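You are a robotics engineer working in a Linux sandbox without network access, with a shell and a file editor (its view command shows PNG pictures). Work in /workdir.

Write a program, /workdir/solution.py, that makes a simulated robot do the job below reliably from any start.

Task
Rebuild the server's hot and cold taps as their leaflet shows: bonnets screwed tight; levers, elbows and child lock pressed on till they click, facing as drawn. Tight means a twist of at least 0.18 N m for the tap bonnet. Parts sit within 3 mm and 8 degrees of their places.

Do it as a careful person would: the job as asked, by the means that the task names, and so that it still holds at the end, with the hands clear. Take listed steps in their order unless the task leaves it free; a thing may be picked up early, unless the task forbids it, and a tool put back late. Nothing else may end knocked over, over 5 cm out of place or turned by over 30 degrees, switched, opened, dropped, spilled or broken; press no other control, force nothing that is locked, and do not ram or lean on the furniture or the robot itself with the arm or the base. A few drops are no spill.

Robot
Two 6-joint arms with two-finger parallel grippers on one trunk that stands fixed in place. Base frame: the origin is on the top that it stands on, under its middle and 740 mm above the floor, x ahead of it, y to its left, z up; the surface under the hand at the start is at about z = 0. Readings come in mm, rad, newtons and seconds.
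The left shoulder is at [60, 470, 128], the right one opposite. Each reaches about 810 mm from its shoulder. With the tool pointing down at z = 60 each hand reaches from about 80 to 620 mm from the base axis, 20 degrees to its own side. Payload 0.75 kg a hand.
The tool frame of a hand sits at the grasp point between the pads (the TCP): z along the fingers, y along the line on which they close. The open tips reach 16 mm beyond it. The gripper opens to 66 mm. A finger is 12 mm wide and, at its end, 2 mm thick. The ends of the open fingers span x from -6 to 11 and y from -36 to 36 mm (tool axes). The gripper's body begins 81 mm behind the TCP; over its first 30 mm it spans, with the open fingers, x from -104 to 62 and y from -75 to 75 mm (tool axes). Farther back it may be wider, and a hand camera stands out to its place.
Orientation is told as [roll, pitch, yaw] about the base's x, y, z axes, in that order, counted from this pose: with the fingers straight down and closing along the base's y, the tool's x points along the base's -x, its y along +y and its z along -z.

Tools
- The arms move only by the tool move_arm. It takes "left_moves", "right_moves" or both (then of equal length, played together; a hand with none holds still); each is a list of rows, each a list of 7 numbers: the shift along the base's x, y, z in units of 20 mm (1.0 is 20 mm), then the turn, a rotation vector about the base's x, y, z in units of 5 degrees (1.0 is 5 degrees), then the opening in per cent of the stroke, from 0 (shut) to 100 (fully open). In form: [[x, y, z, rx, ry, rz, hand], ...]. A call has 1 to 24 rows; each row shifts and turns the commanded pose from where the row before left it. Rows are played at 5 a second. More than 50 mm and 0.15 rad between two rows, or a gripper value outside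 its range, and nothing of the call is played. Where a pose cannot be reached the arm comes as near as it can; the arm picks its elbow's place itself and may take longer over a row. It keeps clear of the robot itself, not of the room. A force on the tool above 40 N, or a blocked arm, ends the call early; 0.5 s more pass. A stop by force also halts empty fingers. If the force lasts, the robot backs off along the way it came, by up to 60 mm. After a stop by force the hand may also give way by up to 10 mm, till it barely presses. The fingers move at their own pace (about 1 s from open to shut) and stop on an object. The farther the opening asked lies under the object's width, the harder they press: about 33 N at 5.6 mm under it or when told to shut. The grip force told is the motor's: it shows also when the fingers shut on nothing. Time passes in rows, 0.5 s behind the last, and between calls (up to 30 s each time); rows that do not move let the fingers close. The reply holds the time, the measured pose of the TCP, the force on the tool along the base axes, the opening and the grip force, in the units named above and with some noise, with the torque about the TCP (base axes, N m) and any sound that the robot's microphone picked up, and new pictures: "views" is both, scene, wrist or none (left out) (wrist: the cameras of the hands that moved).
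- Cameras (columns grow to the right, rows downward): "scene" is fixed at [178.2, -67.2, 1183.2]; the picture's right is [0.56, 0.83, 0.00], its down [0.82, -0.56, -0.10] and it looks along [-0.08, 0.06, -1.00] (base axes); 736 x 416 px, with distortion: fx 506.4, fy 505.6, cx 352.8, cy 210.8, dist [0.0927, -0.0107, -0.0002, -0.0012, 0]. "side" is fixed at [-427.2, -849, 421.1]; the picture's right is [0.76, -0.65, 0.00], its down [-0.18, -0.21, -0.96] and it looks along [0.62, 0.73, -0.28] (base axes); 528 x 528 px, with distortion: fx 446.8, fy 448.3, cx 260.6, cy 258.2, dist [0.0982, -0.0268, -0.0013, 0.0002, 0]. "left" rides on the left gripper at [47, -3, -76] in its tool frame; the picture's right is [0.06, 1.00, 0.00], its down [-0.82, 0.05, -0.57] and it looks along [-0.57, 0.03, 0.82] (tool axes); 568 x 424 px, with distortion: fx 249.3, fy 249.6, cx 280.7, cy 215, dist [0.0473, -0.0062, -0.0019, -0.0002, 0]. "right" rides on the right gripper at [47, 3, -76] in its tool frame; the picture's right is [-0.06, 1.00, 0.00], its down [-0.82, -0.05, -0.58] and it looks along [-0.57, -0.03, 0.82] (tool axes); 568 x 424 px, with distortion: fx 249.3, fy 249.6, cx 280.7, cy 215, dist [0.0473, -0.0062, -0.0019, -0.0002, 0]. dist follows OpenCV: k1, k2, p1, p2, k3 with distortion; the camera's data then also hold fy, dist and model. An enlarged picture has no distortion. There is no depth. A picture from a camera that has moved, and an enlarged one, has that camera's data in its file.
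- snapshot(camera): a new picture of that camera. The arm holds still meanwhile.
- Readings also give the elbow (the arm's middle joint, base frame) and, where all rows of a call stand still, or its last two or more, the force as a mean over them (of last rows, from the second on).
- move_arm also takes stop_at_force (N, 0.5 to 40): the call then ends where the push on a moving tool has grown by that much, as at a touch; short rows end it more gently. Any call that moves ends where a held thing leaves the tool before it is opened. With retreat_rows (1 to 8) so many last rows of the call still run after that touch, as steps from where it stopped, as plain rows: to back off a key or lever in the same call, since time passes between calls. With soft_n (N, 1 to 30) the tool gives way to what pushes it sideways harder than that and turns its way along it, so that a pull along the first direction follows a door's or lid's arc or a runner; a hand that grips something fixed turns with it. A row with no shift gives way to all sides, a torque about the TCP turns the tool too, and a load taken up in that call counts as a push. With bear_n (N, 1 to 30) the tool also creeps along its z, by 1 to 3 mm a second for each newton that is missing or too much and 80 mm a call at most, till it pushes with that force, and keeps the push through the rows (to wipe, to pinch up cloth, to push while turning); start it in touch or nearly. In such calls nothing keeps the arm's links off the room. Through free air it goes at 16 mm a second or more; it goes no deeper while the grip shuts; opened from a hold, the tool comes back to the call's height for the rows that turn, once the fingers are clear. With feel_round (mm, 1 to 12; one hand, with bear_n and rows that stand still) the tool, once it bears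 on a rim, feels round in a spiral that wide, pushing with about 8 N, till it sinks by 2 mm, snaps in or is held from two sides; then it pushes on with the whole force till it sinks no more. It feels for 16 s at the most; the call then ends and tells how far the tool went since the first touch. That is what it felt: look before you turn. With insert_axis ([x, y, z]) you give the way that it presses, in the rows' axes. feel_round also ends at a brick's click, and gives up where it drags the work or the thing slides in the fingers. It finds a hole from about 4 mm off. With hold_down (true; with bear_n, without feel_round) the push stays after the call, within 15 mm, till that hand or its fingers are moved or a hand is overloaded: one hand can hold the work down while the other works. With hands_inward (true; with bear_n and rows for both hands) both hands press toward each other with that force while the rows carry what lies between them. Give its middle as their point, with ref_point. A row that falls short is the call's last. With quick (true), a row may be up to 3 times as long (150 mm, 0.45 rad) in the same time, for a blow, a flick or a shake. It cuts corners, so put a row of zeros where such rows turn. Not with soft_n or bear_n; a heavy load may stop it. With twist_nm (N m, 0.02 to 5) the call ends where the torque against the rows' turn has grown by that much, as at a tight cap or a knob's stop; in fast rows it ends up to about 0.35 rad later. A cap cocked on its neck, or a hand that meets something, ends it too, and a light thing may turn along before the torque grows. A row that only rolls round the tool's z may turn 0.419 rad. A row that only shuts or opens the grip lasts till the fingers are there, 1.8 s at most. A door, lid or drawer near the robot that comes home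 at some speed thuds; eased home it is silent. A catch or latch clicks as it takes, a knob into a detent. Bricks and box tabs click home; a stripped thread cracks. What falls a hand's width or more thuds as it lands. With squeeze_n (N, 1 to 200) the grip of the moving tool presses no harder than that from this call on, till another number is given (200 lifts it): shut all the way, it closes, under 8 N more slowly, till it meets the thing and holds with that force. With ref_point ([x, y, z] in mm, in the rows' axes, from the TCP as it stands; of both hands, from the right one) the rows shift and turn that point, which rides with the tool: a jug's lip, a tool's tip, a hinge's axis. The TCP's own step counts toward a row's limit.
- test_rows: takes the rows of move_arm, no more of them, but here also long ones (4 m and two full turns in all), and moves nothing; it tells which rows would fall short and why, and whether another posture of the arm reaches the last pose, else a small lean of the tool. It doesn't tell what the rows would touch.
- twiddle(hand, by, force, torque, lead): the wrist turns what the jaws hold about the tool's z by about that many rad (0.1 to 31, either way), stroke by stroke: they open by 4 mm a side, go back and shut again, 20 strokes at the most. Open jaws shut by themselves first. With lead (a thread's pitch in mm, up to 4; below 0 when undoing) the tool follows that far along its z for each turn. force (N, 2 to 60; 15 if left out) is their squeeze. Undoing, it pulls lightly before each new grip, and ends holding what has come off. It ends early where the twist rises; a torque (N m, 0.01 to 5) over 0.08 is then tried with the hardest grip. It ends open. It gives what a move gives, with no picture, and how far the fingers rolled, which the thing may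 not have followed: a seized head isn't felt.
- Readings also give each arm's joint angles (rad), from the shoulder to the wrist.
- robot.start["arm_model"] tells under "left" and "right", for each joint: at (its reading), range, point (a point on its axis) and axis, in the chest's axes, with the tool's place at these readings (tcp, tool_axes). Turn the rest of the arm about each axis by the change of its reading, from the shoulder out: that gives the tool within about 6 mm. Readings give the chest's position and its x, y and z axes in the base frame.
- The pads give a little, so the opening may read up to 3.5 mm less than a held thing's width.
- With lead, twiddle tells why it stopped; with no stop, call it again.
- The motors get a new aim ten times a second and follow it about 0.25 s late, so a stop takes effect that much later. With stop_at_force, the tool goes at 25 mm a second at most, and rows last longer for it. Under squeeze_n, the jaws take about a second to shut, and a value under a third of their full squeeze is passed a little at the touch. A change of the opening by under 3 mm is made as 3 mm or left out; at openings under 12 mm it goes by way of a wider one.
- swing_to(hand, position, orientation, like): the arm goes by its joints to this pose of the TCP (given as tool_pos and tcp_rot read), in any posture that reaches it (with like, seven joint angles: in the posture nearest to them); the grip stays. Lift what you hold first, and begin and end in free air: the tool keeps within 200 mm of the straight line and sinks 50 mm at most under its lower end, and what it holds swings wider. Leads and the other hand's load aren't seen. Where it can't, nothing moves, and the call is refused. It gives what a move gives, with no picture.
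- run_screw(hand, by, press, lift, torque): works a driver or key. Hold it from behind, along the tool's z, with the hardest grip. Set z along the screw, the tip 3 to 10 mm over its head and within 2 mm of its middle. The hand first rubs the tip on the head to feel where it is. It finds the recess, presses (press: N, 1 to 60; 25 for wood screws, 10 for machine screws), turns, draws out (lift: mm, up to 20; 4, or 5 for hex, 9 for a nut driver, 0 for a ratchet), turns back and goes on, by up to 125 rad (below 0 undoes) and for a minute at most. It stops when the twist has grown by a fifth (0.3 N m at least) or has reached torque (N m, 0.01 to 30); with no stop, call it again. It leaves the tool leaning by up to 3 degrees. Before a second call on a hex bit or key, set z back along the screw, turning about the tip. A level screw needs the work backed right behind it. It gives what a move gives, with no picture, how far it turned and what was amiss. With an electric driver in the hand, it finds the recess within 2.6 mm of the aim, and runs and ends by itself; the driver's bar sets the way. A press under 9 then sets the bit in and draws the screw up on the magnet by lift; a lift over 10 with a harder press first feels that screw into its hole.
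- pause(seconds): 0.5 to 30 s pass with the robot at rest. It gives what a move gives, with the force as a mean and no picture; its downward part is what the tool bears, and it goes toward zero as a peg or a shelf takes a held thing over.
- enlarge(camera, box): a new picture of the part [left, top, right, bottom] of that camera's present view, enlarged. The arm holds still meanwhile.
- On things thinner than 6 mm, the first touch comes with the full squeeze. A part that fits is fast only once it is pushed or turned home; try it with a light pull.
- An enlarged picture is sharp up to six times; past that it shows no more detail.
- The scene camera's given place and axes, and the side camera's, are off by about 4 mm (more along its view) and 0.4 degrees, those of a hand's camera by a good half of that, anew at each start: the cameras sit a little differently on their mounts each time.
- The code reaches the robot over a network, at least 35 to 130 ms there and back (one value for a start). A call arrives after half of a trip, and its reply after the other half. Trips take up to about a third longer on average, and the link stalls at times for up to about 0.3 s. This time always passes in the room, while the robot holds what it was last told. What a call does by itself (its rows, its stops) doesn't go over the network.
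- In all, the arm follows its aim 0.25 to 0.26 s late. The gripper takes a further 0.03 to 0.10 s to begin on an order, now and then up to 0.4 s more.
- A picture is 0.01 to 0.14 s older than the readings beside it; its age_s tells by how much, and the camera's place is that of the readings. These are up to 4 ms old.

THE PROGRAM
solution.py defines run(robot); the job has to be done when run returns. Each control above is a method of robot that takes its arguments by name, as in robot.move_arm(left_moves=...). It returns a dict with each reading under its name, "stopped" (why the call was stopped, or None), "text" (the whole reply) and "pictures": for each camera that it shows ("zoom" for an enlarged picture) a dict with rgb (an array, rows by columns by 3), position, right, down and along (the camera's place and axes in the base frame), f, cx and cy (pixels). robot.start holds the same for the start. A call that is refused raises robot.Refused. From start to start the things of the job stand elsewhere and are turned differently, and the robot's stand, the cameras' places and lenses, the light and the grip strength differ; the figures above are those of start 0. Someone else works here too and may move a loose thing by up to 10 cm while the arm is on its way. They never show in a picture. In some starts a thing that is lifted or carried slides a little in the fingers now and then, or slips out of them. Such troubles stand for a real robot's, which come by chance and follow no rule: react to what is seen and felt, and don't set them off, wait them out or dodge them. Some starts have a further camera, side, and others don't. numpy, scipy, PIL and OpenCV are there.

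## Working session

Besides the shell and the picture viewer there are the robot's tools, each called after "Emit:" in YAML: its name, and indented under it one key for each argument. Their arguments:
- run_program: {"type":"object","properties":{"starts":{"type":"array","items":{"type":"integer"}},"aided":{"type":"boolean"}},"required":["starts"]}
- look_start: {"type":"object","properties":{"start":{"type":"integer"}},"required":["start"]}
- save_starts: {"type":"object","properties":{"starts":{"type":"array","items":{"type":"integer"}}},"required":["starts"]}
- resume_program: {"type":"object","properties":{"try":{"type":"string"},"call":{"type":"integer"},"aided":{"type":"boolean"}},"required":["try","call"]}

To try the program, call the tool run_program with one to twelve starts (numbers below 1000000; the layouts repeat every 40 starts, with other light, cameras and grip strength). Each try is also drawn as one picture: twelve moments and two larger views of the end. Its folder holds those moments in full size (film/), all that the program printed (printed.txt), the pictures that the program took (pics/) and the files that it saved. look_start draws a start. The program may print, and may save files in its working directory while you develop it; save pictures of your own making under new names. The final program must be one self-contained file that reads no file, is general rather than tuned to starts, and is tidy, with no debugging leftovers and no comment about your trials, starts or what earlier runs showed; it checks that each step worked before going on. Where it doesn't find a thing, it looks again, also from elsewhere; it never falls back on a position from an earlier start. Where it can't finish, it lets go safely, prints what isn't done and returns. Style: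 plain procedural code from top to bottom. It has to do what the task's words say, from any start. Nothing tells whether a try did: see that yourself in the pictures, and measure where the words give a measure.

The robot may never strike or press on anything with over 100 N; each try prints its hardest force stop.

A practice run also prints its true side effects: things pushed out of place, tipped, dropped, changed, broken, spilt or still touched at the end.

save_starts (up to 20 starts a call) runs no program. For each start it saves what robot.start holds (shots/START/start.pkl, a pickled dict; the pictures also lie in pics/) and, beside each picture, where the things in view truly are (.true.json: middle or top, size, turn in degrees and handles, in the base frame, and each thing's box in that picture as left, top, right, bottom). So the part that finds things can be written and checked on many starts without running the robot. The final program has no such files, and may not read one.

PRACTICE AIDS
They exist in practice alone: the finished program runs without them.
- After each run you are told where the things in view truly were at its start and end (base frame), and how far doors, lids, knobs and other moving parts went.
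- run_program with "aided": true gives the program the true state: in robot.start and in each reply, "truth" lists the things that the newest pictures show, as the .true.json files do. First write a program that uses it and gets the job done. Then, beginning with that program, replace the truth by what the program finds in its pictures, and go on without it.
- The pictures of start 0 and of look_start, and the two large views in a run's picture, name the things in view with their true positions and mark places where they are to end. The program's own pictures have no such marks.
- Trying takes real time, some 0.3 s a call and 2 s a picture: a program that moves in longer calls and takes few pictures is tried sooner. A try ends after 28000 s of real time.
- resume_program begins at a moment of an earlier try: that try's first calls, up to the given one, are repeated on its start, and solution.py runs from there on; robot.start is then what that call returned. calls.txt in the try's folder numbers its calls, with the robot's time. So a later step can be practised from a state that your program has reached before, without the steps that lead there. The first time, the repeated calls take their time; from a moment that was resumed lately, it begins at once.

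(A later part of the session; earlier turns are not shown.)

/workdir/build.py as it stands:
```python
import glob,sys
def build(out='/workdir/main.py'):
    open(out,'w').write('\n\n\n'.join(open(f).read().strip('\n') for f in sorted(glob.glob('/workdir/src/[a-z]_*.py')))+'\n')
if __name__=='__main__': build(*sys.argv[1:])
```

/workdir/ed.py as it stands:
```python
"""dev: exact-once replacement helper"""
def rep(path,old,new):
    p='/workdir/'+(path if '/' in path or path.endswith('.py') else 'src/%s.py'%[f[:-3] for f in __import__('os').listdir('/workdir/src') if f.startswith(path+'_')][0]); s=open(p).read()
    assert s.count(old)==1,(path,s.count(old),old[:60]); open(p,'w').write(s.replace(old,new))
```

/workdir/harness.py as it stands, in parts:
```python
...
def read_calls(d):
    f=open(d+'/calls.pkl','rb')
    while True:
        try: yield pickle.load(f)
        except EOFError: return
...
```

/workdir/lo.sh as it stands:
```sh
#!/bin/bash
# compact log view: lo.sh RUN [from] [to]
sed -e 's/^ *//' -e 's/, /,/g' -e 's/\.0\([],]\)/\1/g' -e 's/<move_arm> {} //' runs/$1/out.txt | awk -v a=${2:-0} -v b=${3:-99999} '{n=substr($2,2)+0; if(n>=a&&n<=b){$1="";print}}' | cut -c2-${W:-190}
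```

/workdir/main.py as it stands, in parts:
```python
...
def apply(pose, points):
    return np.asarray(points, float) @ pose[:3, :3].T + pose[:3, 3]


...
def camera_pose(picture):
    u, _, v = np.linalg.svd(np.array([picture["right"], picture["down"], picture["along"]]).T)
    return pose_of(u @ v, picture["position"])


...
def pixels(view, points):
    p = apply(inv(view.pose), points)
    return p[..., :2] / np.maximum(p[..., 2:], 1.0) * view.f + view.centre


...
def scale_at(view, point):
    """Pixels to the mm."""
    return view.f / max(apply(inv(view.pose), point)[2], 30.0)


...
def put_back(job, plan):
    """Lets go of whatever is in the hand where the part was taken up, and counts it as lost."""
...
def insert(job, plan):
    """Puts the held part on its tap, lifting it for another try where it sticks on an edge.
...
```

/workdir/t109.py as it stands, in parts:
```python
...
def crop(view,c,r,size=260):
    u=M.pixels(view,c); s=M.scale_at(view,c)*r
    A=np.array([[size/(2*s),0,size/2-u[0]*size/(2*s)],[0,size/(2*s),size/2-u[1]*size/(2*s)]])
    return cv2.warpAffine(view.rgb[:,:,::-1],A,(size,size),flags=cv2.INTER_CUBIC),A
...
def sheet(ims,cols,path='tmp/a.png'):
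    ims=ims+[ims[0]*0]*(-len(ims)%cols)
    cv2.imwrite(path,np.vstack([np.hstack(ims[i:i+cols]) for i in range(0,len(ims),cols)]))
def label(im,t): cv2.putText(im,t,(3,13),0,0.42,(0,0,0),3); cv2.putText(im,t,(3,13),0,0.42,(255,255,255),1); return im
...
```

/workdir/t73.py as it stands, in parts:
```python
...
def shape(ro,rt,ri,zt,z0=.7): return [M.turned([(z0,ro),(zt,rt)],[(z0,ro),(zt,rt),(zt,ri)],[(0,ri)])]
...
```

View /workdir/tmp/a.png

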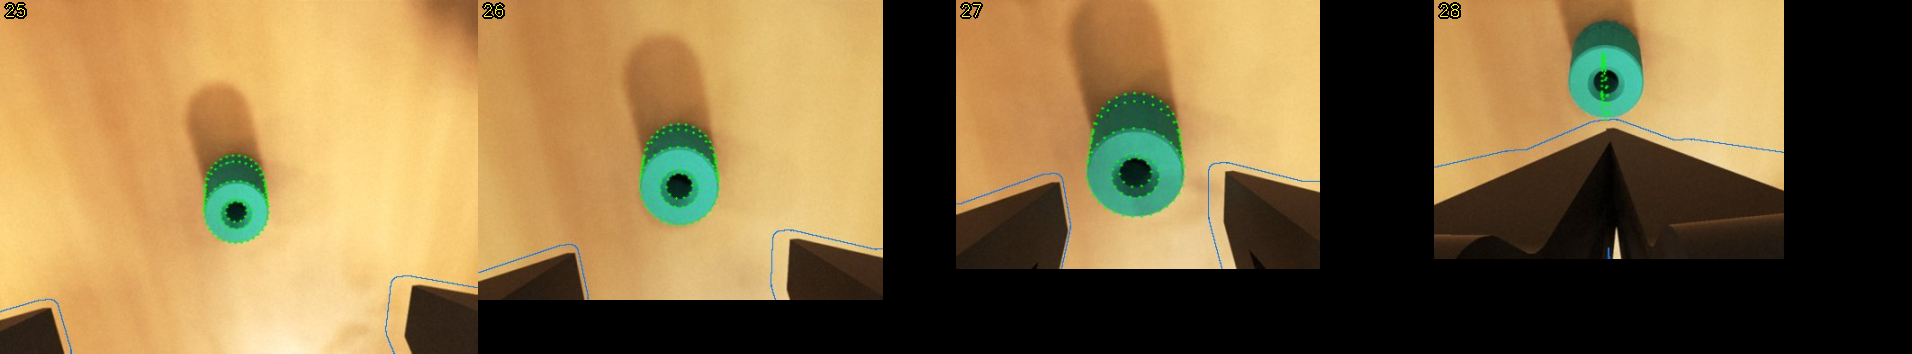

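```bash
cd /workdir && cat > tmp/e.py <<'E'
from ed import rep
rep('j',"""    if not plan.target.hooked and (insert if plan.target.side else put_down)(job, plan):
        return True
    put_back(job, plan)
""","""    if not plan.target.hooked and (insert if plan.target.side else put_down)(job, plan):
        return True
    job.failed_grips.append((plan.start, 3))
    put_back(job, plan)
""")
E
./py tmp/e.py && python build.py; pkill -f mkdrop.py; cat > solution.py <<'E'
import sys; sys.path.insert(0,'/workdir')
import dropper
def run(robot):
    odd=int(abs(robot.start['left_tool_pos'][0]*10))%2
    dropper.run(robot,{'lock':4,'bonnet':3,'ring':2} if odd else {'red lever':2,'blue lever':3,'elbow':4},False)
E
```

```text
(no output)
```

Emit:
run_program:
  starts: [1093,1094,1095,1096]
  aided: true

```text
start 1093: the program ran to its end; ended at 3559 s after 1150 calls; force stops 0; side effects: none; picture: runs/070_start1093/film.png
truly, at the start (base frame, mm): valve cup middle [298.0, 333.0, 10.0], turned -26.0 degrees; valve stem middle [414.0, 181.0, 26.0], turned -5.0 degrees; valve spring middle [241.0, 2.0, 8.0], turned -177.0 degrees; sealing ring middle [331.0, 229.0, 21.0], turned -104.0 degrees; valve cup middle [211.0, -472.0, 10.0], turned 89.0 degrees; valve stem middle [420.0, -52.0, 26.0], turned -5.0 degrees; valve spring middle [229.0, -424.0, 8.0], turned -140.0 degrees; sealing ring middle [442.0, -359.0, 21.0], turned -97.0 degrees; tap bonnet middle [87.0, 169.0, 12.0], turned -26.0 degrees; red tap lever middle [145.0, -124.0, 13.0], turned -5.0 degrees; inlet elbow middle [168.0, -2.0, 8.0], turned 164.0 degrees; tap bonnet middle [450.0, -143.0, 12.0], turned 94.0 degrees; blue tap lever middle [475.0, 88.0, 10.0],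 turned -6.0 degrees; inlet elbow middle [110.0, -238.0, 8.0], turned -169.0 degrees; child lock button middle [202.0, -55.0, 7.0], turned -3.0 degrees; tap parts block middle [320.0, 183.0, 10.0], turned -104.0 degrees
truly, at the end (base frame, mm): valve cup middle [298.0, 333.0, 10.0], turned -26.0 degrees; valve stem middle [414.0, 181.0, 26.0], turned -5.0 degrees; valve spring middle [241.0, 2.0, 8.0], turned -177.0 degrees; sealing ring middle [331.0, 229.0, 21.0], turned -104.0 degrees; valve cup middle [211.0, -472.0, 10.0], turned 89.0 degrees; valve stem middle [420.0, -52.0, 26.0], turned -5.0 degrees; valve spring middle [229.0, -424.0, 8.0], turned -140.0 degrees; sealing ring middle [442.0, -359.0, 21.0], turned -97.0 degrees; tap bonnet middle [87.0, 169.0, 12.0], turned -26.0 degrees; red tap lever middle [111.0, -177.0, 13.0], turned -77.0 degrees; inlet elbow middle [237.0, -469.0, 8.0], turned -102.0 degrees; tap bonnet middle [450.0, -143.0, 12.0], turned 94.0 degrees; blue tap lever middle [359.0, -256.0, 12.0], turned 30.0 degrees; inlet elbow middle [319.0, -315.0, 14.0], turned -119.0 degrees; child lock button middle [202.0, -55.0, 7.0], turned -3.0 degrees; tap parts block middle [448.0, -312.0, 10.0], turned -97.0 degrees
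Both taps are rebuilt.

start 1094: the program ran to its end; ended at 2761 s after 1256 calls; force stops 0; side effects: none; picture: runs/070_start1094/film.png
truly, at the start (base frame, mm): valve cup middle [353.0, -36.0, 10.0], turned 18.0 degrees; valve stem middle [65.0, 104.0, 26.0], turned 37.0 degrees; valve spring middle [-19.0, 135.0, 8.0], turned 91.0 degrees; sealing ring middle [356.0, 270.0, 21.0], turned -103.0 degrees; valve cup middle [311.0, -158.0, 10.0], turned -179.0 degrees; valve stem middle [269.0, 7.0, 30.0], turned -29.0 degrees; valve spring middle [362.0, -197.0, 8.0], turned -167.0 degrees; sealing ring middle [297.0, -325.0, 21.0], turned -89.0 degrees; tap bonnet middle [201.0, 352.0, 12.0], turned 24.0 degrees; red tap lever middle [194.0, -171.0, 13.0], turned -144.0 degrees; inlet elbow middle [115.0, 72.0, 8.0], turned -134.0 degrees; tap bonnet middle [34.0, -206.0, 12.0], turned -102.0 degrees; blue tap lever middle [145.0, 144.0, 10.0], turned -175.0 degrees; inlet elbow middle [388.0, -330.0, 8.0], turned -122.0 degrees; child lock button middle [79.0, -314.0, 7.0], turned 88.0 degrees; tap leaflet middle [516.0, 1.0, 133.0], turned -88.0 degrees
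truly, at the end (base frame, mm): valve cup middle [353.0, -36.0, 10.0], turned 18.0 degrees; valve stem middle [65.0, 104.0, 26.0], turned 37.0 degrees; valve spring middle [-22.0, 133.0, 8.0], turned 93.0 degrees; sealing ring middle [356.0, 270.0, 21.0], turned -103.0 degrees; valve cup middle [311.0, -158.0, 10.0], turned -179.0 degrees; valve stem middle [269.0, 7.0, 30.0], turned -29.0 degrees; valve spring middle [362.0, -197.0, 8.0], turned -167.0 degrees; sealing ring middle [297.0, -325.0, 21.0], turned -89.0 degrees; tap bonnet middle [201.0, 352.0, 12.0], turned 24.0 degrees; red tap lever middle [123.0, -184.0, 13.0], turned 82.0 degrees; inlet elbow middle [435.0, 341.0, 14.0], turned -120.0 degrees; tap bonnet middle [34.0, -206.0, 12.0], turned -102.0 degrees; blue tap lever middle [-5.0, -81.0, 10.0], turned 113.0 degrees; inlet elbow middle [-37.0, 139.0, 15.0], turned 157.0 degrees; child lock button middle [79.0, -314.0, 7.0], turned 88.0 degrees; tap parts block middle [296.0, -277.0, 10.0], turned -89.0 degrees
Both taps are rebuilt.

start 1095: the program ran to its end; ended at 1901 s after 832 calls; force stops 0; side effects: none; picture: runs/070_start1095/film.png
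truly, at the start (base frame, mm): valve cup middle [368.0, -69.0, 10.0], turned 155.0 degrees; valve stem middle [204.0, 156.0, 26.0], turned -168.0 degrees; valve spring middle [242.0, 288.0, 8.0], turned -27.0 degrees; sealing ring middle [316.0, 249.0, 21.0], turned -81.0 degrees; valve cup middle [9.0, -191.0, 10.0], turned -59.0 degrees; valve stem middle [118.0, 156.0, 26.0], turned 16.0 degrees; valve spring middle [398.0, 35.0, 8.0], turned -74.0 degrees; sealing ring middle [235.0, -343.0, 21.0], turned -82.0 degrees; tap bonnet middle [182.0, 305.0, 12.0], turned -120.0 degrees; red tap lever middle [26.0, -306.0, 13.0], turned -29.0 degrees; inlet elbow middle [141.0, 223.0, 8.0], turned -3.0 degrees; tap bonnet middle [118.0, -38.0, 12.0], turned -26.0 degrees; blue tap lever middle [437.0, 258.0, 10.0], turned 142.0 degrees; inlet elbow middle [118.0, -119.0, 8.0], turned 52.0 degrees; child lock button middle [127.0, 61.0, 7.0], turned -69.0 degrees; tap leaflet middle [551.0, -46.0, 133.0], turned -86.0 degrees
truly, at the end (base frame, mm): valve cup middle [368.0, -69.0, 10.0], turned 155.0 degrees; valve stem middle [204.0, 156.0, 26.0], turned -168.0 degrees; valve spring middle [242.0, 288.0, 8.0], turned -27.0 degrees; sealing ring middle [-36.0, 222.0, 3.0], turned 119.0 degrees; valve cup middle [9.0, -191.0, 10.0], turned -59.0 degrees; valve stem middle [118.0, 156.0, 26.0], turned 16.0 degrees; valve spring middle [398.0, 35.0, 8.0], turned -74.0 degrees; sealing ring middle [89.0, -100.0, 19.0], turned 82.0 degrees; tap bonnet middle [19.0, 96.0, 12.0], turned 166.0 degrees; red tap lever middle [26.0, -306.0, 13.0], turned -29.0 degrees; inlet elbow middle [141.0, 223.0, 8.0], turned -3.0 degrees; tap bonnet middle [-24.0, 336.0, 19.0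], turned -83.0 degrees; blue tap lever middle [437.0, 258.0, 10.0], turned 142.0 degrees; inlet elbow middle [118.0, -119.0, 8.0], turned 52.0 degrees; child lock button middle [87.0, 344.0, 7.0], turned -89.0 degrees; tap parts block middle [228.0, -296.0, 10.0], turned -82.0 degrees
Both taps are rebuilt.

start 1096: the program ran to its end; ended at 4081 s after 1281 calls; force stops 0; side effects: none; picture: runs/070_start1096/film.png
truly, at the start (base frame, mm): valve cup middle [175.0, 338.0, 10.0], turned -80.0 degrees; valve stem middle [287.0, 422.0, 26.0], turned 90.0 degrees; valve spring middle [243.0, 477.0, 8.0], turned -15.0 degrees; sealing ring middle [306.0, 363.0, 21.0], turned -93.0 degrees; valve cup middle [193.0, 238.0, 10.0], turned -145.0 degrees; valve stem middle [137.0, -17.0, 26.0], turned 4.0 degrees; valve spring middle [105.0, -132.0, 8.0], turned 50.0 degrees; sealing ring middle [325.0, -182.0, 21.0], turned -79.0 degrees; tap bonnet middle [22.0, 220.0, 12.0], turned 85.0 degrees; red tap lever middle [191.0, -141.0, 13.0], turned -168.0 degrees; inlet elbow middle [101.0, 316.0, 8.0], turned 97.0 degrees; tap bonnet middle [82.0, 32.0, 12.0], turned 1.0 degrees; blue tap lever middle [142.0, 93.0, 10.0], turned 78.0 degrees; inlet elbow middle [30.0, -79.0, 8.0], turned -9.0 degrees; child lock button middle [223.0, -250.0, 7.0], turned 84.0 degrees; tap parts block middle [304.0, 315.0, 10.0], turned -93.0 degrees
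truly, at the end (base frame, mm): valve cup middle [175.0, 338.0, 10.0], turned -80.0 degrees; valve stem middle [287.0, 422.0, 26.0], turned 90.0 degrees; valve spring middle [243.0, 477.0, 8.0], turned -15.0 degrees; sealing ring middle [306.0, 363.0, 21.0], turned -93.0 degrees; valve cup middle [193.0, 238.0, 10.0], turned -145.0 degrees; valve stem middle [177.0, -10.0, 6.0], turned -95.0 degrees; valve spring middle [105.0, -132.0, 8.0], turned 50.0 degrees; sealing ring middle [325.0, -182.0, 21.0], turned -79.0 degrees; tap bonnet middle [23.0, 221.0, 12.0], turned 86.0 degrees; red tap lever middle [120.0, 262.0, 12.0], turned 120.0 degrees; inlet elbow middle [105.0, 189.0, 14.0], turned 136.0 degrees; tap bonnet middle [82.0, 32.0, 12.0], turned 1.0 degrees; blue tap lever middle [141.0, -175.0, 12.0], turned 67.0 degrees; inlet elbow middle [134.0, -8.0, 8.0], turned 6.0 degrees; child lock button middle [223.0, -250.0, 7.0], turned 84.0 degrees; tap parts block middle [304.0, 315.0, 10.0], turned -93.0 degrees
Both taps are rebuilt.
```

```bash
cd /workdir; for n in 1093 1094; do echo "#### $n"; W=260 ./lo.sh 070_start$n | grep -E "DROPPED|SEARCHED|GIVEN|==|put down|READY|FAILED|NOT HELD|stopped|REFUSED|Error" | sed -e 's/ sort .*//' | cut -c1-150; done
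```

```text
#### 1093
#48 SEARCHED all missing [] ['block[325,179,9] q0.68','block[449,-314,9] q0.66']
#52 == elbow[172,-5,10] q1.02 up-0.0n side None left cost 12.5 4.1
#70 put down [25,-168,0] TRUE [16,-157] z[0,28] yaw31 tilt0
#76 == elbow[18,-157,15] q0.93n side -1 right cost 0.3 0.1
#93 DROPPED elbow at [200,-220,0] [([110,-238,8],90)]
#98 MOVE FAILED
#104 == elbow[112,-240,10] q1.10 up-0.0n side None right cost 17.3 2.5
#123 put down [22,-159,11] TRUE [37,-162] z[-3,19] yaw-59 tilt90
#126 == elbow[40,-161,10] q1.02 up-0.0n side None right cost 11.1 4.7
#149 put down [140,-10,0] TRUE [135,2] z[0,28] yaw1 tilt0
#152 == elbow[139,1,14] q0.95n side -1 right cost 0.3 0.0
#169 DROPPED elbow at [40,-140,0] [([-83,-191,8],90)]
#175 MOVE FAILED
#286 SEARCHED ['elbow'] missing [] ['elbow[158,-64,10] q1.09 up-0.0n','elbow[-81,-189,10] q1.06 up0.0n']
#286 == elbow[158,-64,10] q1.09 up-0.0n side None right cost 13.1 4.8
#309 put down [240,-270,0] TRUE [239,-257] z[0,28] yaw0 tilt0
#312 == elbow[240,-260,15] q0.94n side -1 right cost 0.4 0.1
#329 DROPPED elbow at [320,-320,0] [([293,-249,8],90)]
#334 MOVE FAILED
#337 == elbow[293,-252,9] q1.10 up-0.0n side None right cost 13.1 4.8
#360 put down [235,-268,0] TRUE [238,-258] z[0,28] yaw-29 tilt0
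#363 == elbow[239,-260,15] q0.70n side -1 right cost 0.3 0.0
#380 DROPPED elbow at [240,-260,0] [([237,-469,8],90)]
#385 MOVE FAILED
#388 == elbow[-81,-189,10] q1.06 up0.0n side None right cost 17.0 2.3
#408 put down [32,-176,11] TRUE [37,-159] z[-3,19] yaw-60 tilt90
#411 == elbow[40,-158,10] q1.03 up0.0n side None right cost 11.1 5.8
#435 put down [312,-315,0] TRUE [319,-317] z[0,28] yaw-119 tilt0
#438 == elbow[320,-320,15] q0.93n side -1 right cost 0.5 0.3
#450 READY elbow
#455 MOVE FAILED
#455 == red lever[148,-124,13] q1.11n side 1 right cost 0.3 0.2
#473 DROPPED red lever at [200,-260,0] [([210,-302,13],0)]
#478 MOVE FAILED
#501 SEARCHED ['red lever'] missing [] ['red lever[211,-304,13] q0.90']
#504 == red lever[211,-304,13] q1.10n side 1 right cost 0.5 0.4
#522 DROPPED red lever at [140,-180,0] [([111,-175,13],0)]
#527 MOVE FAILED
#554 SEARCHED ['red lever'] missing [] ['red lever[114,-177,13] q0.93']
#557 == red lever[113,-175,13] q1.09n side 1 right cost 0.5 0.3
#572 READY red lever
#577 MOVE FAILED
#577 == blue lever[479,84,10] q1.12n side -1 left cost 4.0 1.0
#599 DROPPED blue lever at [200,100,0] [([146,77,12],90)]
#604 MOVE FAILED
#629 SEARCHED ['blue lever'] missing [] ['blue lever[150,75,13] q0.78 up0.0']
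#633 == blue lever[151,76,12] q0.84 up0.0n side None right cost 23.8 0.7
#653 put down [109,-100,12] TRUE [97,-79] z[-3,28] yaw91 tilt90
#656 == blue lever[100,-79,13] q0.87 up-0.0n side None right cost 23.6 0.6
#675 put down [347,-278,12] TRUE [358,-256] z[-3,28] yaw30 tilt90
#678 == blue lever[360,-259,13] q0.91 up0.0n side None right cost 23.6 0.6
#697 put down [347,-278,12] TRUE [359,-257] z[-3,28] yaw30 tilt90
#700 == blue lever[360,-260,13] q0.91 up0.0n side None right cost 23.6 0.6
#720 put down [347,-278,12] TRUE [358,-257] z[-3,28] yaw30 tilt90
#723 == blue lever[360,-261,13] q0.89 up0.0n side None right cost 23.6 0.6
#742 put down [347,-278,12] TRUE [359,-256] z[-3,28] yaw30 tilt90
#745 == blue lever[360,-260,13] q0.91 up0.0n side None right cost 23.6 0.6
#764 put down [347,-278,12] TRUE [359,-256] z[-3,28] yaw30 tilt90
#767 == blue lever[360,-260,13] q0.89 up0.0n side None right cost 23.6 0.6
#786 put down [347,-278,12] TRUE [359,-256] z[-3,28] yaw30 tilt90
#789 == blue lever[361,-260,13] q0.90 up0.0n side None right cost 23.6 0.6
#807 put down [347,-278,12] TRUE [358,-257] z[-3,28] yaw30 tilt90
#810 == blue lever[359,-261,13] q0.87 up-0.0n side None right cost 23.6 0.6
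#829 put down [347,-278,12] TRUE [359,-256] z[-3,28] yaw30 tilt90
#832 == blue lever[360,-260,13] q0.89 up0.0n side None right cost 23.6 0.6
#852 put down [347,-278,12] TRUE [358,-257] z[-3,28] yaw30 tilt90
#855 == blue lever[360,-260,13] q0.91 up0.0n side None right cost 23.6 0.6
#873 put down [347,-278,12] TRUE [359,-256] z[-3,28] yaw30 tilt90
#876 == blue lever[360,-259,13] q0.91 up0.0n side None right cost 23.6 0.6
#895 put down [347,-278,12] TRUE [359,-255] z[-3,28] yaw30 tilt90
#898 == blue lever[360,-258,13] q0.90 up0.0n side None right cost 23.6 0.6
#921 put down [347,-278,12] TRUE [359,-256] z[-3,28] yaw30 tilt90
#924 == blue lever[360,-259,13] q0.90 up-0.0n side None right cost 23.6 0.6
#946 put down [347,-278,12] TRUE [359,-256] z[-3,28] yaw30 tilt90
#949 == blue lever[360,-260,13] q0.89 up0.0n side None right cost 23.6 0.6
#968 put down [347,-278,12] TRUE [358,-257] z[-3,28] yaw30 tilt90
#971 == blue lever[360,-260,13] q0.89 up0.0n side None right cost 23.6 0.6
#990 put down [347,-278,12] TRUE [358,-257] z[-3,28] yaw30 tilt90
#993 == blue lever[360,-260,13] q0.91 up0.0n side None right cost 23.6 0.6
#1012 put down [347,-278,12] TRUE [359,-256] z[-3,28] yaw30 tilt90
#1015 == blue lever[360,-260,13] q0.90 up0.0n side None right cost 23.6 0.6
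#1034 put down [347,-278,12] TRUE [358,-256] z[-3,28] yaw30 tilt90
#1037 == blue lever[360,-259,13] q0.89 up-0.0n side None right cost 23.6 0.6
#1056 put down [347,-278,12] TRUE [358,-255] z[-3,28] yaw30 tilt90
#1059 == blue lever[360,-259,13] q0.89 up0.0n side None right cost 23.6 0.6
#1078 put down [347,-278,12] TRUE [358,-256] z[-3,28] yaw30 tilt90
#1081 == blue lever[359,-260,13] q0.90 up0.0n side None right cost 23.6 0.6
#1100 put down [347,-278,12] TRUE [359,-256] z[-3,28] yaw30 tilt90
#1103 == blue lever[360,-260,13] q0.90 up0.0n side None right cost 23.6 0.6
#1123 put down [347,-278,12] TRUE [358,-257] z[-3,28] yaw30 tilt90
#1126 == blue lever[359,-261,13] q0.91 up0.0n side None right cost 23.6 0.6
#1145 put down [347,-278,12] TRUE [359,-256] z[-3,28] yaw30 tilt90
#### 1094
#48 SEARCHED all missing [] ['block[348,217,9] q0.63','block[299,-279,9] q0.69']
#52 == elbow[118,69,9] q0.95 up0.0n side None left cost 13.9 8.5
#76 put down [55,188,0] TRUE [57,182] z[0,28] yaw-150 tilt0
#79 == elbow[58,179,14] q0.91n side 1 left cost 0.4 0.1
#97 DROPPED elbow at [220,240,0] [([161,312,8],90)]
#103 MOVE FAILED
#112 == elbow[385,-336,9] q0.99 up-0.0n side None right cost 11.5 4.6
#136 put down [100,-110,0] TRUE [100,-98] z[0,28] yaw1 tilt0
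#139 == elbow[101,-98,15] q0.94n side -1 right cost 0.3 0.0
#156 DROPPED elbow at [100,-100,0] [([50,-133,8],90)]
#161 MOVE FAILED
#168 == elbow[55,-133,10] q0.84 up-0.0n side None right cost 19.4 2.8
#192 put down [105,10,11] TRUE [116,-1] z[-3,19] yaw-90 tilt90
#199 == elbow[119,-3,10] q0.93 up-0.0n side None left cost 11.5 5.9
#221 put down [60,190,0] TRUE [58,180] z[0,28] yaw180 tilt0
#224 == elbow[59,177,15] q0.70n side 1 left cost 0.3 0.0
#241 DROPPED elbow at [60,180,0] [([-37,139,15],90)]
#247 MOVE FAILED
#493 SEARCHED ['elbow'] missing ['elbow'] ['elbow[160,309,10] q1.03 up-0.0n']
#493 == elbow[160,309,10] q1.03 up-0.0n side None left cost 13.7 8.9
#512 put down [210,240,0] TRUE [218,244] z[0,28] yaw-90 tilt0
#515 == elbow[220,241,15] q0.89n side 1 left cost 0.5 0.2
#533 DROPPED elbow at [220,240,0] [([86,204,8],90)]
#538 MOVE FAILED
#923 SEARCHED ['elbow'] missing ['elbow'] ['elbow[89,199,10] q1.04 up-0.0n']
#923 == elbow[89,199,10] q1.04 up-0.0n side None left cost 11.1 4.5
#942 put down [432,345,0] TRUE [435,342] z[0,28] yaw-121 tilt0
#945 == elbow[439,337,15] q0.74n side 1 left cost 0.3 0.0
#958 READY elbow
#963 MOVE FAILED
#963 == red lever[194,-172,13] q1.11n side 1 right cost 0.9 0.3
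#983 DROPPED red lever at [160,-220,0] [([165,-237,13],0)]
#988 MOVE FAILED
#1014 SEARCHED ['red lever'] missing [] ['red lever[167,-240,13] q0.92']
#1017 == red lever[163,-238,13] q1.09n side 1 right cost 0.8 0.2
#1034 DROPPED red lever at [160,-220,0] [([122,-183,13],0)]
#1039 MOVE FAILED
#1066 SEARCHED ['red lever'] missing [] ['red lever[125,-187,13] q0.90']
#1069 == red lever[121,-184,13] q1.13n side 1 right cost 0.9 0.5
#1081 READY red lever
#1086 MOVE FAILED
#1086 == blue lever[146,140,9] q1.15n side -1 left cost 0.8 0.3
#1108 DROPPED blue lever at [140,180,0] [([124,236,8],169)]
#1112 MOVE FAILED
#1141 SEARCHED ['blue lever'] missing [] ['blue lever[127,231,8] q0.77 up-1.0']
#1144 == blue lever[125,232,8] q0.95 up-1.0n side None left cost 21.3 4.6
#1163 put down [50,203,41] TRUE [43,213] z[0,19] yaw-152 tilt0
#1166 == blue lever[43,211,9] q1.06n side -1 left cost 2.2 1.4
#1186 DROPPED blue lever at [140,180,0] [([147,189,10],0)]
#1191 MOVE FAILED
#1217 SEARCHED ['blue lever'] missing [] ['blue lever[150,184,9] q0.95']
#1220 == blue lever[149,185,10] q1.10n side -1 left cost 1.6 1.1
#1237 DROPPED blue lever at [80,-100,0] [([-5,-81,10],0)]
#1242 MOVE FAILED
#1253 GIVEN UP blue lever
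```

```bash
cd /workdir && for n in 1095 1096; do echo "#### $n"; W=260 ./lo.sh 070_start$n | grep -E "DROPPED|SEARCHED|GIVEN|==|put down|READY|NOT HELD|stopped|REFUSED|Error" | sed -e 's/ sort .*//' | cut -c1-150 | awk '{k=$2 $3 $4; if(!(k in s) || s[k]<2) print; s[k]++}'; done; ls -la --time-style=full-iso runs/070*/out.txt | cut -c30-; grep END runs/070*/out.txt
```

```text
#### 1095
#178 SEARCHED all missing [] ['block[331,202,9] q0.66','block[233,-296,9] q0.61']
#178 == ring[322,248,21] q0.94n side 1 left cost 3.4 1.0
#194 DROPPED ring at [20,160,0] [([-4,155,107],50)]
#202 == ring[238,-344,21] q1.04n side -1 right cost 3.7 1.3
#222 DROPPED ring at [40,-120,0] [([235,-343,21],0)]
#455 SEARCHED ['ring'] missing ['ring'] ['ring[-33,218,3] q0.89n']
#455 == ring[-33,218,3] q0.89n side 1 left cost 3.5 1.0
#467 READY ring
#472 == bonnet[187,303,12] q1.06n side 1 left cost 0.1 0.1
#493 DROPPED bonnet at [40,120,0] [([23,108,12],0)]
#503 == bonnet[124,-37,12] q1.04n side 1 left cost 0.1 0.1
#521 DROPPED bonnet at [120,-20,0] [([111,-17,12],0)]
#540 == bonnet[118,-19,12] q1.16n side 1 left cost 0.2 0.1
#571 == bonnet[237,-57,99] q1.50 up0.5n side -1 right cost 2.3 1.8
#693 SEARCHED ['bonnet'] missing [] ['bonnet[25,92,12] q1.06n','bonnet[-21,333,19] q0.71 up-0.0n']
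#693 == bonnet[25,92,12] q1.06n side -1 left cost 1.3 1.0
#707 READY bonnet
#712 == lock[132,58,7] q1.16n side 1 left cost 0.4 0.4
#729 DROPPED lock at [400,340,0] [([562,314,7],0)]
#763 SEARCHED ['lock'] missing [] ['lock[570,313,7] q0.82']
#766 == lock[568,315,7] q1.00n side 1 left cost 0.4 0.4
#787 DROPPED lock at [240,220,0] [([87,344,7],180)]
#820 SEARCHED ['lock'] missing [] ['lock[92,342,7] q0.95 up-1.0n']
#829 GIVEN UP lock
#### 1096
#52 SEARCHED all missing [] []
#55 == elbow[101,314,10] q1.00 up0.0n side None left cost 18.0 2.3
#76 put down [422,341,11] TRUE [440,335] z[-3,19] yaw-59 tilt90
#85 == elbow[34,-77,9] q0.94 up-0.0n side None right cost 20.3 3.5
#106 put down [15,-150,11] TRUE [-1,-140] z[-3,19] yaw91 tilt90
#109 == elbow[2,-138,10] q0.96 up-0.0n side None right cost 10.4 5.0
#130 put down [110,180,0] TRUE [115,177] z[0,28] yaw-89 tilt0
#136 == elbow[118,175,15] q0.87n side 1 left cost 0.7 0.4
#153 DROPPED elbow at [140,180,0] [([160,301,8],90)]
#174 == elbow[440,342,10] q0.85 up0.0n side None left cost 11.2 5.7
#194 put down [135,188,0] TRUE [139,184] z[0,28] yaw-150 tilt0
#197 == elbow[142,182,15] q0.90n side 1 left cost 0.3 0.0
#217 DROPPED elbow at [140,180,0] [([211,267,8],90)]
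#272 SEARCHED ['elbow'] missing [] ['elbow[165,300,10] q0.88 up-0.0','elbow[215,266,10] q0.88 up0.0']
#275 == elbow[161,301,9] q1.04 up-0.0n side None left cost 11.2 4.6
#297 put down [432,345,0] TRUE [442,336] z[0,28] yaw-120 tilt0
#301 == elbow[441,343,14] q0.89n side 1 left cost 0.3 0.1
#340 == elbow[204,258,10] q1.03 up0.0n side None left cost 12.4 6.6
#365 put down [150,180,0] TRUE [136,156] z[-3,19] yaw8 tilt90
#368 == elbow[139,156,10] q1.06 up-0.0n side None left cost 17.7 2.6
#389 put down [441,322,11] TRUE [438,334] z[-3,19] yaw-32 tilt90
#392 == elbow[109,116,10] q0.99 up-0.0n side None left cost 14.5 6.7
#415 put down [140,190,0] TRUE [142,185] z[0,28] yaw-180 tilt0
#418 == elbow[145,184,15] q0.70n side 1 left cost 0.3 0.1
#445 == elbow[437,342,10] q0.70 up-0.0n side None left cost 11.6 4.9
#466 put down [120,190,0] TRUE [118,180] z[0,28] yaw-179 tilt0
#469 == elbow[121,178,15] q0.70n side 1 left cost 0.3 0.0
#480 READY elbow
#488 == red lever[199,-142,14] q1.02n side 1 left cost 1.6 0.8
#506 DROPPED red lever at [40,120,0] [([-2,175,12],90)]
#577 SEARCHED ['red lever'] missing [] ['red lever[0,170,13] q0.90 up0.0n']
#577 == red lever[0,170,13] q0.90 up0.0n side None left cost 23.8 0.8
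#598 put down [141,249,12] TRUE [119,261] z[-3,28] yaw120 tilt90
#601 == red lever[121,259,13] q0.88 up0.0n side None left cost 23.7 0.6
#620 put down [141,249,12] TRUE [120,261] z[-3,28] yaw120 tilt90
#623 == red lever[122,259,13] q0.87 up0.0n side None left cost 23.7 0.6
#644 == red lever[122,259,13] q0.86 up0.0n side None left cost 23.7 0.6
#690 == red lever[121,258,13] q0.87 up0.0n side None left cost 23.7 0.6
#712 == red lever[123,259,13] q0.88 up-0.0n side None left cost 23.7 0.6
#735 == red lever[121,260,13] q0.88 up0.0n side None left cost 23.7 0.6
#759 == red lever[122,258,13] q0.87 up-0.0n side None left cost 23.6 0.6
#783 == red lever[122,259,12] q0.88 up0.0n side None left cost 23.7 0.6
#807 == red lever[123,259,13] q0.85 up0.0n side None left cost 23.7 0.6
#852 == red lever[122,258,13] q0.86 up-0.0n side None left cost 23.7 0.6
#920 == red lever[123,258,13] q0.85 up-0.0n side None left cost 23.6 0.6
#987 == red lever[122,260,13] q0.87 up0.0n side None left cost 23.7 0.6
#1010 == red lever[121,258,13] q0.88 up0.0n side None left cost 23.7 0.6
#1056 == red lever[123,257,13] q0.88 up0.0n side None left cost 23.7 0.6
#1100 == blue lever[146,90,10] q1.13n side -1 left cost 1.1 0.7
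#1117 DROPPED blue lever at [40,120,0] [([53,155,8],169)]
#1153 SEARCHED ['blue lever'] missing [] ['blue lever[59,157,8] q0.79 up-1.0']
#1156 == blue lever[55,150,9] q0.88n side -1 left cost 0.9 0.2
#1175 DROPPED blue lever at [140,100,0] [([156,132,8],169)]
#1213 SEARCHED ['blue lever'] missing [] ['blue lever[163,135,10] q0.91']
#1216 == blue lever[160,131,8] q0.98 up-1.0n side None left cost 23.0 7.5
#1238 put down [448,355,47] TRUE [455,358] z[0,19] yaw-28 tilt0
#1241 == blue lever[455,363,9] q0.94n side -1 left cost 0.6 0.4
#1278 GIVEN UP blue lever
0 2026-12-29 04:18:21.696166056 +0000 runs/070_start1093/out.txt
5 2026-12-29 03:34:45.516283546 +0000 runs/070_start1094/out.txt
4 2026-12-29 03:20:14.652322656 +0000 runs/070_start1095/out.txt
4 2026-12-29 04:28:26.052388634 +0000 runs/070_start1096/out.txt
runs/070_start1093/out.txt:3558.7 #1150 END cpu 2752
runs/070_start1094/out.txt:2761.0 #1256 END cpu 790
runs/070_start1095/out.txt:1900.9 #832 END cpu 626
runs/070_start1096/out.txt:4081.4 #1281 END cpu 2907
```

```bash
cd /workdir && cat > t114.py <<'E'
"""dev: crops of all pictures of a run that show some place: RUN x y z from to [max] [radius]"""
import sys,harness as H,main as M,numpy as np,cv2
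from t109 import crop,label,sheet
def crops(run,c,a,b,most=4,r=40):
    out=[]
    for n,(name,kw,rep) in enumerate(H.read_calls('runs/'+run)):
        if n>b: break
        if n<a or isinstance(rep,str): continue
        for cam,p in rep.get('pictures',{}).items():
            if 'png' not in p: continue
            v=M.Record(pose=M.camera_pose(p),f=p['f'],centre=np.array([p['cx'],p['cy']]))
            u=M.pixels(v,c); s=M.scale_at(v,c)
            if 0<u[0]<2*p['cx']+1e4 and M.apply(M.inv(v.pose),c)[2]>40:
                v.rgb=cv2.imdecode(np.frombuffer(p['png'],np.uint8),1)
                if (u>10).all() and (u<np.array(v.rgb.shape[1::-1])-10).all(): out.append((s,label(crop(v,np.array(c),r,300)[0],'%s #%d %s s%.1f'%(run[-4:],n,kw.get('camera',cam),s))))
    return [im for s,im in sorted(out,key=lambda x:-x[0])[:most]]
if __name__=='__main__':
    ims=[]
    for spec in sys.argv[1:]:
        run,*v=spec.split(','); v=[int(x) for x in v]; ims+=crops(run,np.array(v[:3],float),*v[3:])
    sheet(ims,5)
E
./py t114.py 070_start1094,-37,139,15,241,923,5,60 070_start1095,89,-100,19,222,830,5,60 070_start1096,53,155,8,1117,1162,5,50
```

```text
(no output)
```

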